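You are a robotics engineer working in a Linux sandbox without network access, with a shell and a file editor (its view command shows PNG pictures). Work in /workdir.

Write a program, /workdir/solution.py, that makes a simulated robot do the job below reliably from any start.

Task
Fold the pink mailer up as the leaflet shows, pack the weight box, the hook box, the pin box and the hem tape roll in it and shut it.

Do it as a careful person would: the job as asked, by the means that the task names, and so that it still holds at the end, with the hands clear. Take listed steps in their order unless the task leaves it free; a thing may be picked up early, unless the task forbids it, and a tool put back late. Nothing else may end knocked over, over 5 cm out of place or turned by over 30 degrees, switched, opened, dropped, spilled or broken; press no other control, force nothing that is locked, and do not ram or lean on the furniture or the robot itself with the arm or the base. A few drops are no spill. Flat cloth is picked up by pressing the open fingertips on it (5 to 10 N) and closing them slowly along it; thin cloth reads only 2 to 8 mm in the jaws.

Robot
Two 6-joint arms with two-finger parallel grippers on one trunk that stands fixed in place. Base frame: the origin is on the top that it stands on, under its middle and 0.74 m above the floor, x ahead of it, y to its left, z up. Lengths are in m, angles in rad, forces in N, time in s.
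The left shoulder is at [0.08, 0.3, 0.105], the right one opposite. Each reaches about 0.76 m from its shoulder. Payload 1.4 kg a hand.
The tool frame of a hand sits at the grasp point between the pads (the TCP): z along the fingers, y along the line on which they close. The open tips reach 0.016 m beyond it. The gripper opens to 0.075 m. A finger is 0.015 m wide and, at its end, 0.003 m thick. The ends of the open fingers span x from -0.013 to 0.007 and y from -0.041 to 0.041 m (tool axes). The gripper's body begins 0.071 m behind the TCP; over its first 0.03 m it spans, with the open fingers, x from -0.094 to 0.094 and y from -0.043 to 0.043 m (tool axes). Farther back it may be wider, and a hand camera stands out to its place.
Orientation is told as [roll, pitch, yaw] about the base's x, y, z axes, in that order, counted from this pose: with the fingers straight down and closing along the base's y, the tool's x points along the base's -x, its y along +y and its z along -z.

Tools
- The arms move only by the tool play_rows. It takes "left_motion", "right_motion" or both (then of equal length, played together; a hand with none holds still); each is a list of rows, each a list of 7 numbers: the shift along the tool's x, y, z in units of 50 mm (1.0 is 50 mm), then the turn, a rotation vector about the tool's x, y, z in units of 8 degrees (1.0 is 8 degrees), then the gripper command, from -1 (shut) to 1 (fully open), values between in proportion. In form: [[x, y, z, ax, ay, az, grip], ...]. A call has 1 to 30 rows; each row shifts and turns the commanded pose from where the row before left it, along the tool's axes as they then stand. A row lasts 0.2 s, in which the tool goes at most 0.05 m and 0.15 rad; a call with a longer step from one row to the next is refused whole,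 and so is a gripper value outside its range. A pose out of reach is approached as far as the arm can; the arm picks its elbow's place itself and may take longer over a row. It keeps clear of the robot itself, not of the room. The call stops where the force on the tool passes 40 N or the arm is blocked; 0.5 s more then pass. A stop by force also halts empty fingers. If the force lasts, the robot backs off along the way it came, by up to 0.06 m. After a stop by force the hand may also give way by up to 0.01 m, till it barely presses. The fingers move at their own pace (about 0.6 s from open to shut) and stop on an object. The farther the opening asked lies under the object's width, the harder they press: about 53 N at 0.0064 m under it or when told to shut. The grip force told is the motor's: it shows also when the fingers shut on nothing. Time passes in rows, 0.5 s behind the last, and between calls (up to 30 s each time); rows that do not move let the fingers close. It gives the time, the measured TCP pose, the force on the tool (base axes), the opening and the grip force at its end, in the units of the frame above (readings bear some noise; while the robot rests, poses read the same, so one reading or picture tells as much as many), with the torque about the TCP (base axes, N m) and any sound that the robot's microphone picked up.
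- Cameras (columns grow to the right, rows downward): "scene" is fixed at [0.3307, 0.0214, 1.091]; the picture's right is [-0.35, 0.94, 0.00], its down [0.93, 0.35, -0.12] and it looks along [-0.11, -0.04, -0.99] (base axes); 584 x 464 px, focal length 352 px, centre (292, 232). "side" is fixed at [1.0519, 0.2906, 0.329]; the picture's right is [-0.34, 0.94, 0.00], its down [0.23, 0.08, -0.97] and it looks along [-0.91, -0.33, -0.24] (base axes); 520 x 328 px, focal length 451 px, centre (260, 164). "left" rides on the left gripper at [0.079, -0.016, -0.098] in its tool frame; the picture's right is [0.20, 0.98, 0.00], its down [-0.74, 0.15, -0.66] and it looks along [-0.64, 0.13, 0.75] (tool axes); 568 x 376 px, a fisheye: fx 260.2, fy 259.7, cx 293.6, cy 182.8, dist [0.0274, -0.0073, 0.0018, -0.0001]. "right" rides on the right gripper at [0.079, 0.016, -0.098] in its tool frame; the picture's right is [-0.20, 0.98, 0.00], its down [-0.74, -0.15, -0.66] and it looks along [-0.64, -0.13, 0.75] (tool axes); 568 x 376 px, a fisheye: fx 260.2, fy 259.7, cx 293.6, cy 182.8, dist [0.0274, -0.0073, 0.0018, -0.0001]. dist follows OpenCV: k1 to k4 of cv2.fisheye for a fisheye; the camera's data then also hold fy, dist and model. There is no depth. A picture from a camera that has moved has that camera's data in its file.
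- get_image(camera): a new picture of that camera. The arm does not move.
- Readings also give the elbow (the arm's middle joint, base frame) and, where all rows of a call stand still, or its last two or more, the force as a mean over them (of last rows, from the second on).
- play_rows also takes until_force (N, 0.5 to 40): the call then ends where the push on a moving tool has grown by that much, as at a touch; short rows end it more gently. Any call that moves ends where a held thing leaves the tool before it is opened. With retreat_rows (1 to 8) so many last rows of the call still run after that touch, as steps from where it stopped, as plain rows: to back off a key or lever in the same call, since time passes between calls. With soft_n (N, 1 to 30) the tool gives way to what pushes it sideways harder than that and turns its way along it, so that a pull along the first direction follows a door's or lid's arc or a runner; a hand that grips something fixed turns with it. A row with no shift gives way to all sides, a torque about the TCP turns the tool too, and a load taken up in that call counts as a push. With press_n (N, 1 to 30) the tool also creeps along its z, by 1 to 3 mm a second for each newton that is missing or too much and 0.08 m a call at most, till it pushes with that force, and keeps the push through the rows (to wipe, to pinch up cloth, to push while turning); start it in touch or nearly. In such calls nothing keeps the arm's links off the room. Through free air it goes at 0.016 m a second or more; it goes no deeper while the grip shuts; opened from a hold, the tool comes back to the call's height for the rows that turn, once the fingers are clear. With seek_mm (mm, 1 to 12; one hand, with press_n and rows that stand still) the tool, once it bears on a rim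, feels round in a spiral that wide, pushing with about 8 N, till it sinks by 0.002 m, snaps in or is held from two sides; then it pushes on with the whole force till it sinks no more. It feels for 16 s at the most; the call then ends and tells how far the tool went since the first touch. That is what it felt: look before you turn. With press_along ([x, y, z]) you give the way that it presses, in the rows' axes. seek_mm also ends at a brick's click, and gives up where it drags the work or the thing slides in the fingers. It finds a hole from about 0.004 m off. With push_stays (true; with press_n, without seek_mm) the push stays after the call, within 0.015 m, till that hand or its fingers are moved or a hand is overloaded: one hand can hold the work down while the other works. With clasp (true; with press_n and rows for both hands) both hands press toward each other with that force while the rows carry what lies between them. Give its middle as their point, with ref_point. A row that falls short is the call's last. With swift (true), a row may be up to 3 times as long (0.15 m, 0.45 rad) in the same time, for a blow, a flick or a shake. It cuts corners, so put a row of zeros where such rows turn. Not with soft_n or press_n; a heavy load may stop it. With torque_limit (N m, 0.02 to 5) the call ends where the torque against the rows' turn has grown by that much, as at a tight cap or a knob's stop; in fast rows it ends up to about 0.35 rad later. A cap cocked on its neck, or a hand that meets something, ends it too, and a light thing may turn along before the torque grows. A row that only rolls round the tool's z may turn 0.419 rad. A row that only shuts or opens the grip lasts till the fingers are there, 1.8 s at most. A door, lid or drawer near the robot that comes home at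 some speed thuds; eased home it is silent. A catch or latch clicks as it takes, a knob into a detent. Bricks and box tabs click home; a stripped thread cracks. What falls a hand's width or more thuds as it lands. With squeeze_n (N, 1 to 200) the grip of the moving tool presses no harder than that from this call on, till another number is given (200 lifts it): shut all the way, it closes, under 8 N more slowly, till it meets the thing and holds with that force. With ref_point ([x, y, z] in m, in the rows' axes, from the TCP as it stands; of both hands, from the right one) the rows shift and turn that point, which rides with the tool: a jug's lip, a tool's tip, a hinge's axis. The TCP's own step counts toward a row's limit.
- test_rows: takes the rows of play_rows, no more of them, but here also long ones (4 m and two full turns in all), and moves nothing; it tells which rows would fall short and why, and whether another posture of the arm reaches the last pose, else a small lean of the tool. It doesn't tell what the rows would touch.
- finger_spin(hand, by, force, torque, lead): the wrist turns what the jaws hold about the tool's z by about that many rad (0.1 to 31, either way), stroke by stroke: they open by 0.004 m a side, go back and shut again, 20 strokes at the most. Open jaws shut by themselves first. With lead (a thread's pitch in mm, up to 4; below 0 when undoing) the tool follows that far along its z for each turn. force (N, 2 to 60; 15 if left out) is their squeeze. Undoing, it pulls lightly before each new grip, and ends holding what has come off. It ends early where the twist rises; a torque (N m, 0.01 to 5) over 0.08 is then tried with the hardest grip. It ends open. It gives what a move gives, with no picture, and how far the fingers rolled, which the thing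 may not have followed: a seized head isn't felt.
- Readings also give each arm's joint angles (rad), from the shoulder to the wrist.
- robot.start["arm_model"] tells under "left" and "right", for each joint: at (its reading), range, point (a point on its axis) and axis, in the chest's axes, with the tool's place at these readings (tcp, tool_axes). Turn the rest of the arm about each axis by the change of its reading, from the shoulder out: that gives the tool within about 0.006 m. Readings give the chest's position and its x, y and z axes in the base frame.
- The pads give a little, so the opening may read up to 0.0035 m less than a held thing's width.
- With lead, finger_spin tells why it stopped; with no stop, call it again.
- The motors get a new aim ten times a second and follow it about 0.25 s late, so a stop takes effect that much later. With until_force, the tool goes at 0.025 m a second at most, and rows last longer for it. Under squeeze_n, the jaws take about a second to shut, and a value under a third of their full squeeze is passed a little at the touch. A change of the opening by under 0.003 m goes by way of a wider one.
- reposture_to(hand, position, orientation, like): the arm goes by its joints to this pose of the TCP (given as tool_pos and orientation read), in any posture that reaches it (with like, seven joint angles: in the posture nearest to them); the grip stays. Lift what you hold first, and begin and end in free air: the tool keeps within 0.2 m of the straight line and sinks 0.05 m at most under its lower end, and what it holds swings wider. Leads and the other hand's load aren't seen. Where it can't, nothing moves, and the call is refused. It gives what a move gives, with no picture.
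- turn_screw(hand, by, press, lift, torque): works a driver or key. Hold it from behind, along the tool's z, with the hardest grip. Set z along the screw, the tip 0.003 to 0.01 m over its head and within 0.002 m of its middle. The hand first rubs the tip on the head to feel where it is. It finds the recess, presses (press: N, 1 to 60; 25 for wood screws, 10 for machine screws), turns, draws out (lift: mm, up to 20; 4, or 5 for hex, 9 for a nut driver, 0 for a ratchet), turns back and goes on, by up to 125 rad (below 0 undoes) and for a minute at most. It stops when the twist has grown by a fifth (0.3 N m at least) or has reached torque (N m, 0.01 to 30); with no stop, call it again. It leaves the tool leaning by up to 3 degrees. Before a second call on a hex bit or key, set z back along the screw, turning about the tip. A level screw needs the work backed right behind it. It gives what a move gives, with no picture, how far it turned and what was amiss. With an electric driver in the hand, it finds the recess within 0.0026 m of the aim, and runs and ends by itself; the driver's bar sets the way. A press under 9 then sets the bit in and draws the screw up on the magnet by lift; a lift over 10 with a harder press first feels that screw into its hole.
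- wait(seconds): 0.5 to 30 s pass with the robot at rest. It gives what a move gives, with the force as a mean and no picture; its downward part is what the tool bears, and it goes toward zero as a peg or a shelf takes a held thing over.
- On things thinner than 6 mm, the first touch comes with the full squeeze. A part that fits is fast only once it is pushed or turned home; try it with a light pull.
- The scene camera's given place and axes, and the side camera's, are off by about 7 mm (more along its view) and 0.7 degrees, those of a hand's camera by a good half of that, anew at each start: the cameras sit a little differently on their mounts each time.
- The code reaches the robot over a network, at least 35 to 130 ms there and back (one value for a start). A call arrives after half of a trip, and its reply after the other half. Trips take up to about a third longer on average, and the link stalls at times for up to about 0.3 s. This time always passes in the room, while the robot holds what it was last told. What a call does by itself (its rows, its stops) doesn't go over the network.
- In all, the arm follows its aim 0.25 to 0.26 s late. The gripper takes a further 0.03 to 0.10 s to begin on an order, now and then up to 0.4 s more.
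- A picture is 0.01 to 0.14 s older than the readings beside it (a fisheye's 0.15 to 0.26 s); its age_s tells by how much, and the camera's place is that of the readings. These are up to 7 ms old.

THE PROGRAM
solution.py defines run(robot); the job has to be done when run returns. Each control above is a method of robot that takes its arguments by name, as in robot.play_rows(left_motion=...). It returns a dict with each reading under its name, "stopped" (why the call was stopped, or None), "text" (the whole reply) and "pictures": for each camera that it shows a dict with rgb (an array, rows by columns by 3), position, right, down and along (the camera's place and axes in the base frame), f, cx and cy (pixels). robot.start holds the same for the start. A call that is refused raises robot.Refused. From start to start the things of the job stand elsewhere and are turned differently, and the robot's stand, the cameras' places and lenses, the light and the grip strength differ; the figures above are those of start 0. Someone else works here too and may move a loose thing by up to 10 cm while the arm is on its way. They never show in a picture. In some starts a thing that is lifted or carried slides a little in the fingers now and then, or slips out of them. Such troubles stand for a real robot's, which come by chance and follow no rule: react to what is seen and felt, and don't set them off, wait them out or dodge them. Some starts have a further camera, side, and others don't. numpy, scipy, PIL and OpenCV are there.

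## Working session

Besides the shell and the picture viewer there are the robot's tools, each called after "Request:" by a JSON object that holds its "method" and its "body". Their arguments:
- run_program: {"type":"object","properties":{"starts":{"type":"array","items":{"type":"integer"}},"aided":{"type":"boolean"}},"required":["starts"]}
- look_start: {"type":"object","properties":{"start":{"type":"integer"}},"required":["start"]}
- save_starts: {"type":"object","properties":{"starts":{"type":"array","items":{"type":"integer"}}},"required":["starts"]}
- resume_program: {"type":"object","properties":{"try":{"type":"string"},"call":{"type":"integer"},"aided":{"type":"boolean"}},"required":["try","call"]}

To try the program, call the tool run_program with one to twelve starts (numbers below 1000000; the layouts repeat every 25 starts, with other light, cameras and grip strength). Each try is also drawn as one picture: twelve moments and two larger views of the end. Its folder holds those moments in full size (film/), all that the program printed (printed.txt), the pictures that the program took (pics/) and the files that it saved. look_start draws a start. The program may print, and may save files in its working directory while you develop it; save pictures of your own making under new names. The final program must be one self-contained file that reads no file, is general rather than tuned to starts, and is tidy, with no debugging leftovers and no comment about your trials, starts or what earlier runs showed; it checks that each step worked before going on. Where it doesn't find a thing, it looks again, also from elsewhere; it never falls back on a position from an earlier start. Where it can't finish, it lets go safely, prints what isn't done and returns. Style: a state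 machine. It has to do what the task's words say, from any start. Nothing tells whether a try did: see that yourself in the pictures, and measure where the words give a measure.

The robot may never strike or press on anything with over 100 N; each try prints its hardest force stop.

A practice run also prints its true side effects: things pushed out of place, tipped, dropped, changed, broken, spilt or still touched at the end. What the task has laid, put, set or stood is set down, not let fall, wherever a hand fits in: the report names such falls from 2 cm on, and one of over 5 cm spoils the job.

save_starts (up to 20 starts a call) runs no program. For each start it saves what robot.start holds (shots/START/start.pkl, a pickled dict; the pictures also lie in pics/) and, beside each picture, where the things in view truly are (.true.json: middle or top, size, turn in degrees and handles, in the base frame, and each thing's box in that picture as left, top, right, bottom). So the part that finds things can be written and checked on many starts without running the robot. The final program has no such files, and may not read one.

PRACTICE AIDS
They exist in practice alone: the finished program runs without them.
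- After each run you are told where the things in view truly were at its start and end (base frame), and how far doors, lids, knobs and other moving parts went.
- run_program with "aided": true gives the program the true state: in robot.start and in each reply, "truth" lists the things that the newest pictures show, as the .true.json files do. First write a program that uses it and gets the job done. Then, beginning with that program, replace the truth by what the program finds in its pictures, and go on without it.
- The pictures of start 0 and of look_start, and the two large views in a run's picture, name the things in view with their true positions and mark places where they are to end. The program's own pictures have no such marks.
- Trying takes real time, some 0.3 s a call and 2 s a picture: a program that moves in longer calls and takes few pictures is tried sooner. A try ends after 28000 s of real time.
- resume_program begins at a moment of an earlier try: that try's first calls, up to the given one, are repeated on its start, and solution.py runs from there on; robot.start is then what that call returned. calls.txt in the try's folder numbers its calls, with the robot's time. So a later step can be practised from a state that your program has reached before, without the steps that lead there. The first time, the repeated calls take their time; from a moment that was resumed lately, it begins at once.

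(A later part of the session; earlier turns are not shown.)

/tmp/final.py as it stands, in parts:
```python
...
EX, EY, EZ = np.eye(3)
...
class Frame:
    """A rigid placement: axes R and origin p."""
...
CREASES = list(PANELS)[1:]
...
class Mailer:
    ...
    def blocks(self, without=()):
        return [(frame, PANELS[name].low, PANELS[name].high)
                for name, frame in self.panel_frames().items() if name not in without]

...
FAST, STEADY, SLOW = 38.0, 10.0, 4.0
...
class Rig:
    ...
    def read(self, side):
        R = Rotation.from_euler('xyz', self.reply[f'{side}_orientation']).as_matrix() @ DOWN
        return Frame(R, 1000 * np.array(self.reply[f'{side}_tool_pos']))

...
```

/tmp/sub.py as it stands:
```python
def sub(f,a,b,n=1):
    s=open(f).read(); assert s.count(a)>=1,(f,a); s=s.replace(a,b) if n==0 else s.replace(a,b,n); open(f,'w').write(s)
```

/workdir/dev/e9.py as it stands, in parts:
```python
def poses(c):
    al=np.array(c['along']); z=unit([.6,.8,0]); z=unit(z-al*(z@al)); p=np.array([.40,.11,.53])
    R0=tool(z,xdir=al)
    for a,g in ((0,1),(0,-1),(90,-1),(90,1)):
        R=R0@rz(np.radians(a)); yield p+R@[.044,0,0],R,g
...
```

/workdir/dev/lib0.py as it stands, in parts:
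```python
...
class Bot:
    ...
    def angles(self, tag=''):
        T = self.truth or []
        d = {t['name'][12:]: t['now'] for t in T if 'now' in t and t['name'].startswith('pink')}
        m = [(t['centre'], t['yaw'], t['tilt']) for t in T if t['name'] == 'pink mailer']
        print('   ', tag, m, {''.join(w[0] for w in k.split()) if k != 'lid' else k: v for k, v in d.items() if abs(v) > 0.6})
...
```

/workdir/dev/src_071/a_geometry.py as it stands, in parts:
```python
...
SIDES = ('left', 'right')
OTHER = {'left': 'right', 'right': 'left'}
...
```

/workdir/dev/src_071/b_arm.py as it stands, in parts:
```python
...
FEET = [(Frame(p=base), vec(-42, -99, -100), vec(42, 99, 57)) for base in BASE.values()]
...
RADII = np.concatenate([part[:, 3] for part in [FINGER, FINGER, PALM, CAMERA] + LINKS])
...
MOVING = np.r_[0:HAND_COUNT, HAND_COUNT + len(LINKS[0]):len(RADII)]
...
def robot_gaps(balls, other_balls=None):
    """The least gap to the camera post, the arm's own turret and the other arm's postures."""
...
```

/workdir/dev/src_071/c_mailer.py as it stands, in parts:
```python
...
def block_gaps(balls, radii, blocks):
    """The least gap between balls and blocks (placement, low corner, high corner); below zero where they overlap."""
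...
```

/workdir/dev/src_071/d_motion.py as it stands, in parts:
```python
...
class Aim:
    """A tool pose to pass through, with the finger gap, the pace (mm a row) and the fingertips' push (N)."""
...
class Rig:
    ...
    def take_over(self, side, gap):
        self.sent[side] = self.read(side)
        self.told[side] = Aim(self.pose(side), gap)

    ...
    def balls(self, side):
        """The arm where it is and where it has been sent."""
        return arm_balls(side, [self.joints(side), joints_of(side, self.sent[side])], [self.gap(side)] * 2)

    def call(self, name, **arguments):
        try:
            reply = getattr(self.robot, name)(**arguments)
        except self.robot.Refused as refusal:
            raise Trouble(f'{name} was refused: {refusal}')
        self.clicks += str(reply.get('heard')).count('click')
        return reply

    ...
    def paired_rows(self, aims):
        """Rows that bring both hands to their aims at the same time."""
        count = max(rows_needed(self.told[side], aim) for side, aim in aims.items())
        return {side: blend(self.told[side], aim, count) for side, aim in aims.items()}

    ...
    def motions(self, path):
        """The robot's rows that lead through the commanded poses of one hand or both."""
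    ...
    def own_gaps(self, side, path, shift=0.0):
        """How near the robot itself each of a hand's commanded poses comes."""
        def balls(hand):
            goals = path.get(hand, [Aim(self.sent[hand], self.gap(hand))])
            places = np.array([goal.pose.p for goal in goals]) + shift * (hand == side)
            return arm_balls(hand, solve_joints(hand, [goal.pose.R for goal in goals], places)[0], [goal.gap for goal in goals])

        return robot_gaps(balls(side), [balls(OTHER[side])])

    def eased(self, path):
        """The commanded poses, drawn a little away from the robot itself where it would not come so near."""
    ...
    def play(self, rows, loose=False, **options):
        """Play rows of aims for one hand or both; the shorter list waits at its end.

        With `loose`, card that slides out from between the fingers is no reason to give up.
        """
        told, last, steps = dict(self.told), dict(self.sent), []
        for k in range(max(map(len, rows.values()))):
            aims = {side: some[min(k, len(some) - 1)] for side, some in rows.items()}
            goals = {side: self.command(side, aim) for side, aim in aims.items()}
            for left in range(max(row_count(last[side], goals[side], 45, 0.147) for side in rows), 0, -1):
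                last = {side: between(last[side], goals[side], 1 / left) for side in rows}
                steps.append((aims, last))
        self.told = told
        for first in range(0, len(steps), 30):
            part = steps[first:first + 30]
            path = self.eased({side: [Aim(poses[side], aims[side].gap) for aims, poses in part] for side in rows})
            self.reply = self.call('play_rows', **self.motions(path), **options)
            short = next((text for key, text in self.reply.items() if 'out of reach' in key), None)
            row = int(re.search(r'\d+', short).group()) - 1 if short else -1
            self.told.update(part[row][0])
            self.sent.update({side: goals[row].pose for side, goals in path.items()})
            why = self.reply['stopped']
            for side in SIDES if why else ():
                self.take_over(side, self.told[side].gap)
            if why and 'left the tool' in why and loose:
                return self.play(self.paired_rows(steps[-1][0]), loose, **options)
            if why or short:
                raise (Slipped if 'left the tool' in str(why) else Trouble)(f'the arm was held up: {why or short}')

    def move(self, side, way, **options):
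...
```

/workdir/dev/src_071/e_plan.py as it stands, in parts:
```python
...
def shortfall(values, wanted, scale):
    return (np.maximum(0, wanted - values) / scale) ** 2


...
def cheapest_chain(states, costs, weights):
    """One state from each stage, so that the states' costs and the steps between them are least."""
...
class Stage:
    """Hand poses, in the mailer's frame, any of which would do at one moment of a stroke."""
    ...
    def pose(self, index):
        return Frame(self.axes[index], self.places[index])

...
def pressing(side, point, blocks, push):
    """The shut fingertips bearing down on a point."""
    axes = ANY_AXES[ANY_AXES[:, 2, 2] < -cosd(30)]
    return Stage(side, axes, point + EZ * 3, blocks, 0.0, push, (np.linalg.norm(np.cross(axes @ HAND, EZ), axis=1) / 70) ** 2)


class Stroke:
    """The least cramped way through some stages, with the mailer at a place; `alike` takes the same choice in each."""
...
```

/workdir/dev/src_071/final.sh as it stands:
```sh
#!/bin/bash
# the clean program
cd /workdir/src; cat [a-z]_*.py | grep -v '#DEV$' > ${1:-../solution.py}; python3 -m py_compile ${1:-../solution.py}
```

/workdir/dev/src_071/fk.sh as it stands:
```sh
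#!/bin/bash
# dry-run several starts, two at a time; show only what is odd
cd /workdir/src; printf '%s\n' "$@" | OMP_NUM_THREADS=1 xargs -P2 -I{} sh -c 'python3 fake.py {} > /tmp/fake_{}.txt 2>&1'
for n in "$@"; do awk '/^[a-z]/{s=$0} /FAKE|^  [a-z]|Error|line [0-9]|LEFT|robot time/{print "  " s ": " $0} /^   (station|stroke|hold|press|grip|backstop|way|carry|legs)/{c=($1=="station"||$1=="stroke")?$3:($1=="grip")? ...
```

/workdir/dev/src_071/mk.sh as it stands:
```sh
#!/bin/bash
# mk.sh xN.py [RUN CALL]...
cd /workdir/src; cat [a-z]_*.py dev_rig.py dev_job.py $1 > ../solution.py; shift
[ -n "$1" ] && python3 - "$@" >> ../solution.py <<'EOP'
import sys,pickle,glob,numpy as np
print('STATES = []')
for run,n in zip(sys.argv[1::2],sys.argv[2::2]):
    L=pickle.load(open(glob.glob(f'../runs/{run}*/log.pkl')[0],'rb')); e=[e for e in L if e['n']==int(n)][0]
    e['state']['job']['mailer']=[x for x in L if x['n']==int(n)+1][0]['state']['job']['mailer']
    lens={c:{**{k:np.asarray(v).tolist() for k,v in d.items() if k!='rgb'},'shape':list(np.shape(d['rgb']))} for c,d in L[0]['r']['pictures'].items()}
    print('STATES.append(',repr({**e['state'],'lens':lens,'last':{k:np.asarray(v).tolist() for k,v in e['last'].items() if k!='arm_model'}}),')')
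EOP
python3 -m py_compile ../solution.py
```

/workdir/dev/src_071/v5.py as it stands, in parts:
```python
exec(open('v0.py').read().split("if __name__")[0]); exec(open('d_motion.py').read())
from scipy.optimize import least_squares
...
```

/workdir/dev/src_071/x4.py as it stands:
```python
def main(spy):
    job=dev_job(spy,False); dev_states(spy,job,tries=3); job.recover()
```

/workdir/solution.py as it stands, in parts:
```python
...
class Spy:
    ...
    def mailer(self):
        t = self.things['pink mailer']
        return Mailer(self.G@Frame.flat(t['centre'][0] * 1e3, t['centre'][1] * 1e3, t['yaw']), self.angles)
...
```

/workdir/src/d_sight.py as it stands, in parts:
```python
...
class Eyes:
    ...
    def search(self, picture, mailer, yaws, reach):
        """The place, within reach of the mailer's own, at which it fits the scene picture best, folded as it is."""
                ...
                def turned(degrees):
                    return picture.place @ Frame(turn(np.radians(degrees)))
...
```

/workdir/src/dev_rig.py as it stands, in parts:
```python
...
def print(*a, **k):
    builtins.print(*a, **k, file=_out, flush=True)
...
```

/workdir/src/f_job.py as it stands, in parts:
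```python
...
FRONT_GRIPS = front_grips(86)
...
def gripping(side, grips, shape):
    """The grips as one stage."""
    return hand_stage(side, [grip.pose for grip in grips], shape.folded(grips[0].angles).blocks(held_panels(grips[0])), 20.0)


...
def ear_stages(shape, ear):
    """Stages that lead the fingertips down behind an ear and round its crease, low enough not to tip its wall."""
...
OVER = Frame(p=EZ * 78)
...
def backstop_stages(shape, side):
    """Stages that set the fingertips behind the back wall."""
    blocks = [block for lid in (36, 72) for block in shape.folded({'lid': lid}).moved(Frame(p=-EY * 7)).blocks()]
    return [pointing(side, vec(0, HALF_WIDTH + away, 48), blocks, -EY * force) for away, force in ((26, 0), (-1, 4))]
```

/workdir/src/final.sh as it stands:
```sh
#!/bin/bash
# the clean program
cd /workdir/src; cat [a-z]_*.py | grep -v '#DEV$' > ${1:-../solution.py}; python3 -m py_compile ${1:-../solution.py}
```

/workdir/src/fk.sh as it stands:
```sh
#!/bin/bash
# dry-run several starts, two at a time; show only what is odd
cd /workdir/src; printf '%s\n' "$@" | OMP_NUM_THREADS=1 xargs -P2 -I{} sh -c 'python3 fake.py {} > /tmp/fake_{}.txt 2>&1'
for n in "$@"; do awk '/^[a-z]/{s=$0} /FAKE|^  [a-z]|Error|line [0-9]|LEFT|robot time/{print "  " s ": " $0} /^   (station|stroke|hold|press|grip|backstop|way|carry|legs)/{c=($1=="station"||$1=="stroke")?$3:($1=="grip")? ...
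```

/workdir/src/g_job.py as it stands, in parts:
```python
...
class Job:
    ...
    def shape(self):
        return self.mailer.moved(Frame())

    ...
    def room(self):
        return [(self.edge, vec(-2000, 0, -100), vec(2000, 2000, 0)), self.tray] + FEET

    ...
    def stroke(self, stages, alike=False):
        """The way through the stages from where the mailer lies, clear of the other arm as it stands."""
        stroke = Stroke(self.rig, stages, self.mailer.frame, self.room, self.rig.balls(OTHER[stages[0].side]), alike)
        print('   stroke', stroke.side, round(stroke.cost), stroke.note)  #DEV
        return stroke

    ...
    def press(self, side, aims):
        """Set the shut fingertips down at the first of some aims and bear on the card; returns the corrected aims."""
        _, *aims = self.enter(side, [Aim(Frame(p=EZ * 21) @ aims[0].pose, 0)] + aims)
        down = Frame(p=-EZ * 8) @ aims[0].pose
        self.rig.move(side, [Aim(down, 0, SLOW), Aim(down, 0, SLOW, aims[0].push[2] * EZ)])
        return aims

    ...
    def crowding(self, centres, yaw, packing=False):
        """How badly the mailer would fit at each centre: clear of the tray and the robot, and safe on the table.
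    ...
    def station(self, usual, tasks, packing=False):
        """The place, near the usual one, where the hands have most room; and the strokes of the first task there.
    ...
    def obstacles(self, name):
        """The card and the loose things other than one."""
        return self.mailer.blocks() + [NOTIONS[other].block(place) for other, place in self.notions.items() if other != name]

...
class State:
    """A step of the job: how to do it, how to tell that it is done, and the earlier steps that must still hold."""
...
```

```bash
cd /workdir/src; cat > /tmp/e.py <<'E'
import sys; sys.path.insert(0,'/tmp')
from sub import sub
sub('d_motion.py','''        return robot_gaps(balls(side), [balls(OTHER[side])])
''','''        own = balls(side)
        return np.minimum(robot_gaps(own, [balls(OTHER[side])]), block_gaps(own[:, MOVING], RADII[MOVING], FEET) + 12)
''')
sub('d_motion.py','''        for first in range(0, len(steps), 30):
            part = steps[first:first + 30]
            path = self.eased({side: [Aim(poses[side], aims[side].gap) for aims, poses in part] for side in rows})
            self.reply = self.call('play_rows', **self.motions(path), **options)
            short = next((text for key, text in self.reply.items() if 'out of reach' in key), None)
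            row = int(re.search(r'\\d+', short).group()) - 1 if short else -1
            self.told.update(part[row][0])
            self.sent.update({side: goals[row].pose for side, goals in path.items()})
            why = self.reply['stopped']
            for side in SIDES if why else ():
                self.take_over(side, self.told[side].gap)
            if why and 'left the tool' in why and loose:
                return self.play(self.paired_rows(steps[-1][0]), loose, **options)
            if why or short:
                raise (Slipped if 'left the tool' in str(why) else Trouble)(f'the arm was held up: {why or short}')
''','''        while steps:
            path = self.eased({side: [Aim(poses[side], aims[side].gap) for aims, poses in steps[:30]] for side in rows})
            self.reply = self.call('play_rows', **self.motions(path), **options)
            why, (played, missing, note) = self.reply['stopped'], self.shortness(min(30, len(steps)))
            self.told.update(steps[played - 1][0])
            self.sent.update({side: goals[played - 1].pose for side, goals in path.items()})
            for side in SIDES if why else ():
                self.take_over(side, self.told[side].gap)
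            if why and 'left the tool' in why and loose:
                return self.play(self.paired_rows(steps[-1][0]), loose, **options)
            if why or missing > 6.5:
                raise (Slipped if 'left the tool' in str(why) else Trouble)(f'the arm was held up: {why or note}')
            steps = steps[played:]

    def shortness(self, count):
        """How many of the last call's rows were played, how far (mm) the last of them fell short, and why."""
        for key, note in self.reply.items():
            if 'out of reach' in key:
                metres = re.search(r'short by ([\\d.]+)', note)
                return int(re.search(r'\\d+', note).group()), 1000 * float(metres.group(1)) if metres else np.inf, note
        return count, 0.0, None
''')
E
python3 /tmp/e.py; ./mk.sh x4.py; time ./fk.sh 8 9 18 0 4 12 11 16 1 6 17 2
```

```text
 fold up the back wall: station 57 82 [ 175. -115.] 230 [36, 36]
 fold in the right front ear: way 88
 shut the lid: LEFT []
 shut the lid: 8 robot time 655 cpu 50.9 tests 7
 fold up the back wall: station 58 162 [ 155. -135.] 230 [74, 66]
 fold up the back wall: stroke right 74 0 0 0 5 19 4 2 11 1 1 1 0 3 6 36>72 c138 
 fold in the right front ear: way 142
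 roll in the left wall: station 53 88 [270. -85.] 285 [74, 0]
 roll in the left wall: stroke left 71 1 26 0 0 0 0 0 0 0 0 1 1 56>-60 c-155 | 55
 set the box between the arms: station 43 85 [235. 20.] 285 [28, 1, 0, 46]
 shut the lid: LEFT []
 shut the lid: 9 robot time 620 cpu 48.7 tests 12
 fold up the back wall: station 53 74 [175. -95.] 230 [31, 31]
 fold in the right front ear: way 87
 shut the lid: LEFT []
 shut the lid: 18 robot time 634 cpu 46.6 tests 13
 shut the lid: LEFT []
 shut the lid: 0 robot time 627 cpu 44.8 tests 3
 pack the pin box: carry 114 [48, 45, 45, 45, 45, 73, 101, 115, 129, 115, 11
 shut the lid: LEFT []
 shut the lid: 4 robot time 620 cpu 48.6 tests 6
 shut the lid: LEFT []
 shut the lid: 12 robot time 663 cpu 48.8 tests 1
 fold up the front wall: press 490 490 24>-30 c-125
 fold up the front wall: FAKE: robot gap 38, table gap -4 ('both', 0, 5, [[197.0, 159.0, -18.0], [258.0, 111.0, 15.0]]) ['raise_front_wall', 'fold_wal
 fold in the left back ear: FAKE: robot gap 9, table gap 111 ('right', 4, 10, [[339.0, 292.0, 204.0], [164.0, -144.0, 52.0]]) ['<lambda>', 'fold_ear',
 shut the lid: LEFT []
 shut the lid: 11 robot time 684 cpu 47.0 tests 4
 fold up the front wall: press 264 264 24>-59 c-149
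 fold up the front wall: FAKE: robot gap 24, table gap -8 ('both', 23, 29, [[192.0, 156.0, -12.0], [265.0, 123.0, 44.0]]) ['raise_front_wall', 'fold_w
 fold up the front wall: FAKE: robot gap 27, table gap 0 ('both', 6, 15, [[192.0, 156.0, -12.0], [286.0, 128.0, 54.0]]) ['raise_front_wall', 'fold_wal
 set the box between the arms: station 68 181 [215. 20.] 285 [41, 0, 0, 128]
 fold the tuck flap: stroke right 112 5 4 6 17 36 18 10 8 7 0 75>106 c82 | 75>
 shut the lid: LEFT []
 shut the lid: 16 robot time 660 cpu 47.3 tests 10
 pack the hook box: carry 97 [50, 45, 45, 45, 45, 45, 59, 73, 87, 101, 115, 1
 pack the hem tape roll: carry 90 [50, 45, 45, 45, 45, 45, 45, 45, 45, 45, 59, 73,
 shut the lid: LEFT []
 shut the lid: 1 robot time 619 cpu 47.7 tests 5
 shut the lid: LEFT []
 shut the lid: 6 robot time 627 cpu 50.2 tests 2
 fold up the back wall: station 56 79 [175. -75.] 230 [28, 33]
 fold up the back wall: press 84 84 24>-100 c35
 shut the lid: LEFT []
 shut the lid: 17 robot time 660 cpu 48.3 tests 4
 pack the hook box: carry 107 [50, 45, 45, 45, 45, 45, 45, 59, 45, 45, 59, 73
 pack the hem tape roll: carry 93 [50, 45, 45, 45, 45, 45, 45, 45, 45, 59, 73, 87,
 shut the lid: LEFT []
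 shut the lid: 2 robot time 617 cpu 48.0 tests 5
real	4m53.370s
user	9m33.829s
sys	0m2.369s
```

```bash
cd /workdir/src; ./final.sh /tmp/final.py; wc /tmp/final.py; grep -n '.\{131,\}' [a-z]_*.py | grep -v '#DEV$' | cut -c1-220; cat > /tmp/chk.py <<'E'
import ast,builtins,sys,symtable,collections,re
src=open(sys.argv[1]).read(); tree=ast.parse(src)
top=symtable.symtable(src,'f','exec'); defined={s.get_name() for s in top.get_symbols() if s.is_assigned() or s.is_imported() or s.is_namespace()}
def walk(t):
    for s in t.get_symbols():
        if s.is_global() and s.is_referenced() and s.get_name() not in defined and not hasattr(builtins,s.get_name()): print('undefined',s.get_name(),t.get_name())
        if t.get_type()=='function' and s.is_local() and not s.is_referenced() and not s.get_name().startswith(('_','.')) and not any(s.get_name() in [x.get_name() for x in c.get_symbols()] for c in t.get_children()): print('unused local',s.get_name(),t.get_name())
    for c in t.get_children(): walk(c)
walk(top)
words=collections.Counter(re.findall(r'\w+',src))
print('unused',[n for n in defined if words[n]<2],[n.name for n in ast.walk(tree) if isinstance(n,ast.FunctionDef) and words[n.name]<2 and not n.name.startswith('__')])
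stored={n.attr for n in ast.walk(tree) if isinstance(n,ast.Attribute) and isinstance(n.ctx,ast.Store)}; loaded={n.attr for n in ast.walk(tree) if isinstance(n,ast.Attribute) and isinstance(n.ctx,ast.Load)}
print('stored only',stored-loaded)
methods={n.name for n in ast.walk(tree) if isinstance(n,ast.FunctionDef)}
print('self. unknown',{n.attr for n in ast.walk(tree) if isinstance(n,ast.Attribute) and isinstance(n.value,ast.Name) and n.value.id=='self'}-stored-methods)
E
python3 /tmp/chk.py /tmp/final.py
```

```text
  2381  14804 122632 /tmp/final.py
d_sight.py:347:                picture.place = turned(climb(lambda degrees: overlap(picture, rims, turned(degrees)), np.zeros(3), np.full(3, 4.0),
d_things.py:74:            return [((radius > 0.27) & (radius < 0.49), (1,)), (radius < 0.22, (-0.6,)), ((radius > 0.52) & (radius < 0.68), (-0.6,))]
e_plan.py:86:            robot = np.min([robot_gaps(balls), robot_gaps(asked, others), block_gaps(asked[:, MOVING], RADII[MOVING], FEET) + 3], 0)
f_job.py:164:    ahead = [(0, max(wall, outer), *max((top, inner), now, key=sum), along, depth) for _, wall, top, inner, along, depth in RAISING + ROLLING]
f_job.py:198:    return [hand_stage(side, [raised @ place @ grip for grip in notion.grips()], blocks, notion.width) for raised in (OVER, Frame())]
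f_job.py:209:        stages.append(Stage(side, np.array([pose.R] * len(tips)), tips, blocks, gap, bias=shortfall(gaps, 16, 2) + (heights / 70) ** 2))
g_job.py:120:        self.outcomes = [{name: share * angle + (1 - share) * self.angle(name) for name, angle in angles.items()} for share in (1, 0.5, 0)]
g_job.py:129:        doubts = [20 if name in outcomes[0] or name in loose else 1.2 if name in self.fixed else 5 if abs(known.angles[name]) > 10 else 3
g_job.py:182:        return (shortfall(robot, 28, 3) + shortfall(tray, 14, 2.5 + 2 * packing) + shortfall(inside, 0, 2) + shortfall(lane, 410, 14)
g_job.py:194:        priors = np.hstack([self.crowding(here.p[None], here.yaw, packing) / 2] + [self.crowding(grid, yaw, packing) for yaw in yaws])
g_job.py:230:        chain, _ = cheapest_chain([start.p[None]] + [grid] * len(yaws) + [goal.p[None]], [np.zeros(1), *costs, np.zeros(1)], 1 / 25)
g_job.py:273:        ahead = np.hstack([stage.rate(self.rig, frames[-1], self.room, others)[1] + (0 if last_side in (stage.side, None) else np.inf)
g_job.py:317:            first, last = self.press('left', self.stroke([pressing('left', point, self.shape.blocks(), push) for point in points]).aims)
g_job.py:361:        goal, work, _ = self.station(usual, [(ear_stages(self.shape, ear), False, [gripping(OTHER[side], FRONT_GRIPS, self.shape)])])
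g_job.py:451:        placing = sum(stage.rate(self.rig, Frame(), self.room, others)[1] for stage in placing_stages(side, notion, place, blocks))
g_job.py:464:        places = [Frame(R @ here.R, base + R @ unit((here.p - base) * [1, 1, 0]) * reach) for R in swings for reach in range(240, 400, 25)]
g_job.py:466:        gaps = np.minimum(block_gaps(centres[:, None] * [1, 1, 0] + np.outer((15, 60, 120), EZ), 0, self.obstacles(name) + self.room[1:]),
g_job.py:510:        self.run(side, [Aim(OVER @ down, notion.shut), Aim(Frame(p=EZ * 10) @ down, notion.shut, 12), Aim(down, notion.shut, SLOW)])
g_job.py:594:                costs[side] = handicap + Stroke(self.rig, stages_of(self.shape, side), self.mailer.frame, self.room, None, True).cost
g_job.py:662:        hold = Stroke(self.rig, backstop_stages(self.shape, holder), self.mailer.frame, self.room, work.balls(slice(-count - 1, None)))
g_job.py:713:        return State(f'fold in the {name}', lambda: job.fold_ear(name, usual), lambda: side in job.locked or job.angle(name) >= 62)
unused local z finger_balls
unused local frames balance
unused local without blocks
unused local margin halo
unused local frames halo
unused local last blend
unused local aim blend
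unused local count paired_rows
unused local verdict eased
unused local k play
unused local left play
unused local resting follow
unused local self clearance
unused local back route
unused local self sample
unused local spacing edge_marks
unused local scale climb
unused local k climb
unused local here calibration_slopes
unused local self search
unused local score fit
unused local coarse fit
unused local yaws track
unused local slant __call__
unused local pose backed
unused local distance backed
unused local end flap_parts
unused local hinge front_grips
unused local ear ear_grips
unused local wall end_grips
unused local raised wall_stages
unused local side placing_stages
unused local notion placing_stages
unused local place placing_stages
unused local blocks placing_stages
unused local raised placing_stages
unused local side sweep_stages
unused local shape sweep_stages
unused local y sweep_stages
unused local z sweep_stages
unused local side tuck_pinches
unused local places tuck_pinches
unused local flat tuck_pinches
unused local frame tuck_grips
unused local frame tuck_stages
unused local shape backstop_stages
unused local side backstop_stages
unused local blocks backstop_stages
unused local rim viewpoints
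unused local angles expect
unused local share expect
unused local loose look
unused local known look
unused local grid station
unused local grips legs
unused local last_side legs
unused local others legs
unused local push drag_to_edge
unused local low seat_tabs
unused local name obstacles
unused local bare choose_grip
unused local base halfway
unused local before crease_tuck
unused local before shut
unused local numbers work_through
unused [] []
stored only set()
self. unknown set()
```

```bash
cd /workdir/src; cp /tmp/final.py /tmp/final0.py; cat > /tmp/e.py <<'E'
def wrap(f, head, at, col):
    """Break the one line that holds `head` before `at`, indenting to the column of `col`."""
    L=open(f).read().split('\n'); ks=[k for k,l in enumerate(L) if head in l and len(l)>130]; assert len(ks)==1,(head,ks)
    l=L[ks[0]]; i=l.rindex(at); c=l.index(col)+len(col)
    L[ks[0]:ks[0]+1]=[l[:i].rstrip(),' '*c+l[i:]]; open(f,'w').write('\n'.join(L))
s=open('d_sight.py').read()
s=s.replace('''rims, turned(degrees)), np.zeros(3), np.full(3, 4.0),
                                             (1, 0.6, 0.4, 0.2)))''','''rims, turned(degrees)),
                                             np.zeros(3), np.full(3, 4.0), (1, 0.6, 0.4, 0.2)))''');open('d_sight.py','w').write(s)
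wrap('d_things.py','radius > 0.27','((radius > 0.52)','return [')
wrap('e_plan.py','robot = np.min','block_gaps(asked','np.min([')
wrap('f_job.py','ahead = [(0','for _, wall','ahead = [')
wrap('f_job.py','raised @ place','for raised','return [')
wrap('f_job.py','np.array([pose.R] * len(tips))','bias=','Stage(')
wrap('g_job.py','self.outcomes = [{name: share','for share','outcomes = [')
wrap('g_job.py','doubts = [20','else 5 if','doubts = [')
s=open('g_job.py').read()
s=s.replace('''else 5 if abs(known.angles[name]) > 10 else 3
                  for name in CREASES]''','''else 5 if abs(known.angles[name]) > 10 else 3 for name in CREASES]''')
s=s.replace('''shortfall(inside, 0, 2) + shortfall(lane, 410, 14)
                + shortfall(handle, 145, 5))''','''shortfall(inside, 0, 2)
                + shortfall(lane, 410, 14) + shortfall(handle, 145, 5))''')
s=s.replace('''others)[1] + (0 if last_side in (stage.side, None) else np.inf)
                           for stage in stages])''','''others)[1]
                           + (0 if last_side in (stage.side, None) else np.inf) for stage in stages])''')
s=s.replace('''np.outer((15, 60, 120), EZ), 0, self.obstacles(name) + self.room[1:]),
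                          self.edge''','''np.outer((15, 60, 120), EZ), 0,
                                     self.obstacles(name) + self.room[1:]), self.edge''')
s=s.replace('''            first, last = self.press('left', self.stroke([pressing('left', point, self.shape.blocks(), push) for point in points]).aims)
''','''            stages = [pressing('left', point, self.shape.blocks(), push) for point in points]
            first, last = self.press('left', self.stroke(stages).aims)
''')
s=s.replace('''        goal, work, _ = self.station(usual, [(ear_stages(self.shape, ear), False, [gripping(OTHER[side], FRONT_GRIPS, self.shape)])])
''','''        holding = gripping(OTHER[side], FRONT_GRIPS, self.shape)
        goal, work, _ = self.station(usual, [(ear_stages(self.shape, ear), False, [holding])])
''')
s=s.replace('''                costs[side] = handicap + Stroke(self.rig, stages_of(self.shape, side), self.mailer.frame, self.room, None, True).cost
''','''                stroke = Stroke(self.rig, stages_of(self.shape, side), self.mailer.frame, self.room, None, True)
                costs[side] = handicap + stroke.cost
''')
open('g_job.py','w').write(s)
wrap('g_job.py','priors = np.hstack','+ [self.crowding(grid','np.hstack(')
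wrap('g_job.py','chain, _ = cheapest','[np.zeros(1), *costs','cheapest_chain(')
wrap('g_job.py','placing = sum','for stage in','sum(')
wrap('g_job.py','places = [Frame(R @ here.R','for R in','places = [')
wrap('g_job.py','Aim(OVER @ down, notion.shut), Aim','Aim(down, notion.shut, SLOW)','side, [')
wrap('g_job.py','backstop_stages(self.shape, holder)','work.balls','Stroke(')
wrap('g_job.py',"return State(f'fold in the","lambda: side in job.locked",'State(')
E
python3 /tmp/e.py; ./final.sh /tmp/final.py; grep -c '.\{131,\}' /tmp/final.py; diff <(python3 -c "import ast;print(ast.unparse(ast.parse(open('/tmp/final0.py').read())))") <(python3 -c "import ast;print(ast.unparse(ast.parse(open('/tmp/final.py').read())))"); python3 /tmp/chk.py /tmp/final.py | grep -v 'unused local'; ./mk.sh x4.py; ./fk.sh 3 7; ./final.sh; cmp /tmp/final.py ../solution.py; grep -n 'DEV\|print(' ../solution.py; mkdir -p ../dev/src_072; cp *.py *.sh ../dev/src_072/
```

```text
0
1686c1686,1687
<             first, last = self.press('left', self.stroke([pressing('left', point, self.shape.blocks(), push) for point in points]).aims)
---
>             stages = [pressing('left', point, self.shape.blocks(), push) for point in points]
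>             first, last = self.press('left', self.stroke(stages).aims)
1728c1729,1730
<         goal, work, _ = self.station(usual, [(ear_stages(self.shape, ear), False, [gripping(OTHER[side], FRONT_GRIPS, self.shape)])])
---
>         holding = gripping(OTHER[side], FRONT_GRIPS, self.shape)
>         goal, work, _ = self.station(usual, [(ear_stages(self.shape, ear), False, [holding])])
1951c1953,1954
<                 costs[side] = handicap + Stroke(self.rig, stages_of(self.shape, side), self.mailer.frame, self.room, None, True).cost
---
>                 stroke = Stroke(self.rig, stages_of(self.shape, side), self.mailer.frame, self.room, None, True)
>                 costs[side] = handicap + stroke.cost
unused [] []
stored only set()
self. unknown set()
 shut the lid: LEFT []
 shut the lid: 3 robot time 623 cpu 46.0 tests 2
 pack the hook box: carry 81 [50, 45, 45, 45, 45, 45, 45, 59, 73, 87, 101, 11
 pack the hem tape roll: carry 73 [50, 45, 45, 45, 45, 45, 45, 45, 45, 45, 59, 73,
 shut the lid: LEFT []
 shut the lid: 7 robot time 623 cpu 48.9 tests 5
2382:            print(state.name)
2386:                print(f'  {trouble}')
2397:    print('Not done: ' + '; '.join(state.name for state in undone) if undone else 'The mailer is packed and shut.')
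```

Request:
{"method": "run_program", "body": {"starts": [100,101,102,103,104,105,106,107,108,109,110,111], "aided": false}}

```text
start 100: the program ran to its end; ended at 818 s after 577 calls; force stops 0; side effects: none; picture: runs/072_start100/film.png
truly, at the start (base frame, m): pink mailer middle [0.092, -0.106, 0.002], turned 45.0 degrees; weight box middle [0.339, 0.238, 0.014], turned -42.0 degrees; pink mailer inside top [0.089, -0.103, 0.003], turned 45.0 degrees; hook box middle [0.41, 0.164, 0.015], turned -49.0 degrees; pin box middle [0.395, 0.292, 0.014], turned -44.0 degrees; hem tape roll middle [0.466, 0.219, 0.015], turned -46.0 degrees; notions order tray middle [0.402, 0.228, 0.005], turned -46.0 degrees; bobbin cover middle [0.481, 0.403, 0.018], turned 45.0 degrees; thread guide post middle [0.431, 0.445, 0.027], turned 45.0 degrees; bobbin case middle [0.544, 0.332, 0.007], turned 45.0 degrees; pin rack middle [0.484, 0.442, 0.009], turned 45.0 degrees; spool felt middle [0.528, 0.45, 0.015], turned 45.0 degrees; spool pin middle [0.481, 0.495, 0.051], turned 45.0 degrees; wound bobbin middle [0.594, 0.382, 0.006], turned 45.0 degrees; hem guide middle [0.629, 0.31, 0.008], turned 45.0 degrees; pink mailer right front ear middle [0.247, -0.086, 0.002], turned to -0.0 degrees (shut 90.0, open 0.0)
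truly, at the end (base frame, m): pink mailer middle [0.271, -0.022, 0.002], turned -105.0 degrees; weight box middle [0.314, 0.005, 0.012], turned -103.0 degrees; pink mailer inside top [0.274, -0.023, 0.003], turned -105.0 degrees; hook box middle [0.293, -0.075, 0.013], turned -108.0 degrees; pin box middle [0.257, 0.015, 0.012], turned -105.0 degrees; hem tape roll middle [0.239, -0.052, 0.013], turned -143.0 degrees; notions order tray middle [0.399, 0.231, 0.005], turned -48.0 degrees; pink mailer right wall top middle [0.247, -0.114, 0.067], turned to 81.9 degrees (shut 90.0, open 0.0); thread guide post middle [0.431, 0.445, 0.027], turned 45.0 degrees; pink mailer right outer wall middle [0.246, -0.117, 0.034], turned to 89.6 degrees (shut 90.0, open 0.0); pink mailer left wall top middle [0.295, 0.07, 0.067], turned to 80.0 degrees (shut 90.0, open 0.0); pink mailer right lid wing middle [0.249, -0.106, 0.04], turned to 89.1 degrees (shut 90.0, open 0.0); bobbin cover middle [0.481, 0.403, 0.018], turned 45.0 degrees; pink mailer right inner wall middle [0.248, -0.11, 0.035], turned to 97.4 degrees (shut 90.0, open 0.0); pink mailer left outer wall middle [0.295, 0.073, 0.034], turned to 89.7 degrees (shut 90.0, open 0.0); pink mailer left front ear middle [0.258, 0.08, 0.035], turned to 89.6 degrees (shut 90.0, open 0.0)
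truly, parts that move: pink mailer right front ear turns from 90 (shut) to 0 (open) degrees: -0 at the start, -59.8 to 169.6 on the way, 89.6 at the end; pink mailer right outer wall turns from 90 (shut) to 0 (open) degrees: 0 at the start, 0 to 90.4 on the way, 89.6 at the end; pink mailer right wall top turns from 90 (shut) to 0 (open) degrees: 0 at the start, 0 to 98.5 on the way, 81.9 at the end; pink mailer right inner wall turns from 90 (shut) to 0 (open) degrees: 0 at the start, 0 to 109.3 on the way, 97.4 at the end; pink mailer right back ear turns from 90 (shut) to 0 (open) degrees: 0 at the start, -8.8 to 150.2 on the way, 89.6 at the end; pink mailer front wall turns from 90 (shut) to 0 (open) degrees: 0 at the start, -2.6 to 155.5 on the way, 86.2 at the end; pink mailer back wall turns from 90 (shut) to 0 (open) degrees: -0 at the start, -0.3 to 139.1 on the way, 91.2 at the end; pink mailer right lid wing turns from 90 (shut) to 0 (open) degrees: 0 at the start, 0 to 155.2 on the way, 89.1 at the end
survey the table
fold up the front wall
fold up the back wall
fold in the right front ear
fold in the right back ear
fold in the left front ear
fold in the left back ear
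roll in the left wall
roll in the right wall
  the arm was held up: row 1 (row 1: the arm would meet the other arm; short by 0.021 m and 0.017 rad)
roll in the right wall
set the box near the tray
pack the weight box
pack the hook box
push the first two boxes back
pack the pin box
pack the hem tape roll
set the box between the arms
fold the right lid wing
fold the left lid wing
fold the tuck flap
shut the lid
The mailer is packed and shut.

start 101: the program ran to its end; ended at 789 s after 532 calls; force stops 0; side effects: none; picture: runs/072_start101/film.png
truly, at the start (base frame, m): pink mailer middle [0.127, -0.071, 0.002], turned 45.0 degrees; weight box middle [0.376, 0.249, 0.014], turned 64.0 degrees; pink mailer inside top [0.124, -0.068, 0.003], turned 45.0 degrees; hook box middle [0.427, 0.337, 0.015], turned 57.0 degrees; pin box middle [0.309, 0.288, 0.014], turned 62.0 degrees; hem tape roll middle [0.359, 0.377, 0.015], turned 60.0 degrees; notions order tray middle [0.368, 0.313, 0.005], turned 60.0 degrees; bobbin cover middle [0.516, 0.438, 0.018], turned 45.0 degrees; thread guide post middle [0.467, 0.481, 0.027], turned 45.0 degrees; bobbin case middle [0.58, 0.368, 0.007], turned 45.0 degrees; pin rack middle [0.52, 0.477, 0.009], turned 45.0 degrees; spool pin middle [0.516, 0.53, 0.051], turned 45.0 degrees; pink mailer right inner wall middle [0.27, 0.072, 0.002], turned to 0.0 degrees (shut 90.0, open 0.0); pink mailer front wall middle [0.195, -0.139, 0.002], turned to 0.0 degrees (shut 90.0, open 0.0); hem guide middle [0.664, 0.346, 0.008], turned 45.0 degrees; wound bobbin middle [0.629, 0.417, 0.006], turned 45.0 degrees
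truly, at the end (base frame, m): pink mailer middle [0.237, 0.003, 0.002], turned -91.0 degrees; weight box middle [0.273, 0.042, 0.012], turned -90.0 degrees; pink mailer inside top [0.241, 0.003, 0.003], turned -91.0 degrees; hook box middle [0.272, -0.041, 0.013], turned -94.0 degrees; pin box middle [0.217, 0.033, 0.012], turned 89.0 degrees; hem tape roll middle [0.21, -0.035, 0.013], turned -23.0 degrees; notions order tray middle [0.368, 0.313, 0.005], turned 60.0 degrees; pink mailer left wall top middle [0.239, 0.098, 0.067], turned to 80.7 degrees (shut 90.0, open 0.0); pink mailer right wall top middle [0.235, -0.092, 0.067], turned to 80.3 degrees (shut 90.0, open 0.0); pink mailer left back ear middle [0.274, 0.097, 0.032], turned to 89.6 degrees (shut 90.0, open 0.0); pink mailer left outer wall middle [0.239, 0.101, 0.034], turned to 89.6 degrees (shut 90.0, open 0.0); pink mailer right back ear middle [0.269, -0.093, 0.032], turned to 89.6 degrees (shut 90.0, open 0.0); pink mailer left inner wall middle [0.239, 0.094, 0.036], turned to 98.6 degrees (shut 90.0, open 0.0); pink mailer right outer wall middle [0.235, -0.096, 0.034], turned to 89.6 degrees (shut 90.0, open 0.0); pink mailer right inner wall middle [0.235, -0.089, 0.036], turned to 98.9 degrees (shut 90.0, open 0.0); pink mailer right lid wing middle [0.235, -0.085, 0.04], turned to 89.1 degrees (shut 90.0, open 0.0)
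truly, parts that move: pink mailer right inner wall turns from 90 (shut) to 0 (open) degrees: 0 at the start, 0 to 111 on the way, 98.9 at the end; pink mailer front wall turns from 90 (shut) to 0 (open) degrees: 0 at the start, 0 to 158.4 on the way, 86.2 at the end; pink mailer right outer wall turns from 90 (shut) to 0 (open) degrees: 0 at the start, 0 to 90.4 on the way, 89.6 at the end; pink mailer right front ear turns from 90 (shut) to 0 (open) degrees: -0 at the start, -69.4 to 163.5 on the way, 89.6 at the end; pink mailer right wall top turns from 90 (shut) to 0 (open) degrees: 0 at the start, 0 to 98.9 on the way, 80.3 at the end; pink mailer back wall turns from 90 (shut) to 0 (open) degrees: -0 at the start, -0.3 to 136.5 on the way, 90.8 at the end; pink mailer right back ear turns from 90 (shut) to 0 (open) degrees: 0 at the start, -3.7 to 149.6 on the way, 89.6 at the end; pink mailer left outer wall turns from 90 (shut) to 0 (open) degrees: 0 at the start, 0 to 90.4 on the way, 89.6 at the end
survey the table
fold up the front wall
fold up the back wall
fold in the right front ear
fold in the right back ear
fold in the left front ear
fold in the left back ear
roll in the left wall
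roll in the right wall
set the box near the tray
pack the weight box
pack the hook box
push the first two boxes back
pack the pin box
pack the hem tape roll
set the box between the arms
fold the right lid wing
fold the left lid wing
fold the tuck flap
shut the lid
The mailer is packed and shut.

start 102: the program ran to its end; ended at 804 s after 497 calls; force stops 0; side effects: none; picture: runs/072_start102/film.png
truly, at the start (base frame, m): pink mailer middle [0.233, 0.035, 0.002], turned 45.0 degrees; weight box middle [0.445, 0.403, 0.014], turned 135.0 degrees; pink mailer inside top [0.231, 0.038, 0.003], turned 45.0 degrees; hook box middle [0.378, 0.48, 0.015], turned 128.0 degrees; pin box middle [0.386, 0.352, 0.014], turned 133.0 degrees; hem tape roll middle [0.318, 0.428, 0.015], turned 131.0 degrees; pink mailer left front ear middle [0.213, -0.119, 0.002], turned to -0.0 degrees (shut 90.0, open 0.0); pink mailer front wall middle [0.301, -0.033, 0.002], turned to 0.0 degrees (shut 90.0, open 0.0); notions order tray middle [0.382, 0.416, 0.005], turned 131.0 degrees; leaflet middle [-0.072, 0.437, 0.133], turned 46.0 degrees; pink mailer left outer wall middle [0.141, -0.057, 0.002], turned to 0.0 degrees (shut 90.0, open 0.0); pink mailer right front ear middle [0.388, 0.055, 0.002], turned to -0.0 degrees (shut 90.0, open 0.0); pink mailer left wall top middle [0.115, -0.083, 0.002], turned to 0.0 degrees (shut 90.0, open 0.0); pink mailer left inner wall middle [0.09, -0.108, 0.002], turned to 0.0 degrees (shut 90.0, open 0.0); pink mailer right lid wing middle [0.176, 0.25, 0.002], turned to 0.0 degrees (shut 90.0, open 0.0); thread guide post middle [0.573, 0.587, 0.027], turned 45.0 degrees
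truly, at the end (base frame, m): pink mailer middle [0.235, -0.002, 0.002], turned -89.0 degrees; weight box middle [0.266, 0.039, 0.012], turned 97.0 degrees; pink mailer inside top [0.239, -0.002, 0.003], turned -89.0 degrees; hook box middle [0.267, -0.04, 0.013], turned -87.0 degrees; pin box middle [0.21, 0.03, 0.012], turned 92.0 degrees; hem tape roll middle [0.208, -0.041, 0.013], turned 51.0 degrees; notions order tray middle [0.382, 0.416, 0.005], turned 131.0 degrees; pink mailer right wall top middle [0.237, -0.097, 0.067], turned to 80.0 degrees (shut 90.0, open 0.0); pink mailer left wall top middle [0.232, 0.093, 0.067], turned to 79.8 degrees (shut 90.0, open 0.0); pink mailer right back ear middle [0.272, -0.096, 0.032], turned to 89.6 degrees (shut 90.0, open 0.0); pink mailer left back ear middle [0.267, 0.094, 0.032], turned to 89.6 degrees (shut 90.0, open 0.0); pink mailer right outer wall middle [0.237, -0.1, 0.034], turned to 89.7 degrees (shut 90.0, open 0.0); pink mailer right inner wall middle [0.237, -0.093, 0.036], turned to 99.3 degrees (shut 90.0, open 0.0); pink mailer right lid wing middle [0.237, -0.089, 0.04], turned to 89.1 degrees (shut 90.0, open 0.0); pink mailer left outer wall middle [0.232, 0.096, 0.034], turned to 89.7 degrees (shut 90.0, open 0.0); pink mailer left inner wall middle [0.232, 0.089, 0.036], turned to 99.4 degrees (shut 90.0, open 0.0)
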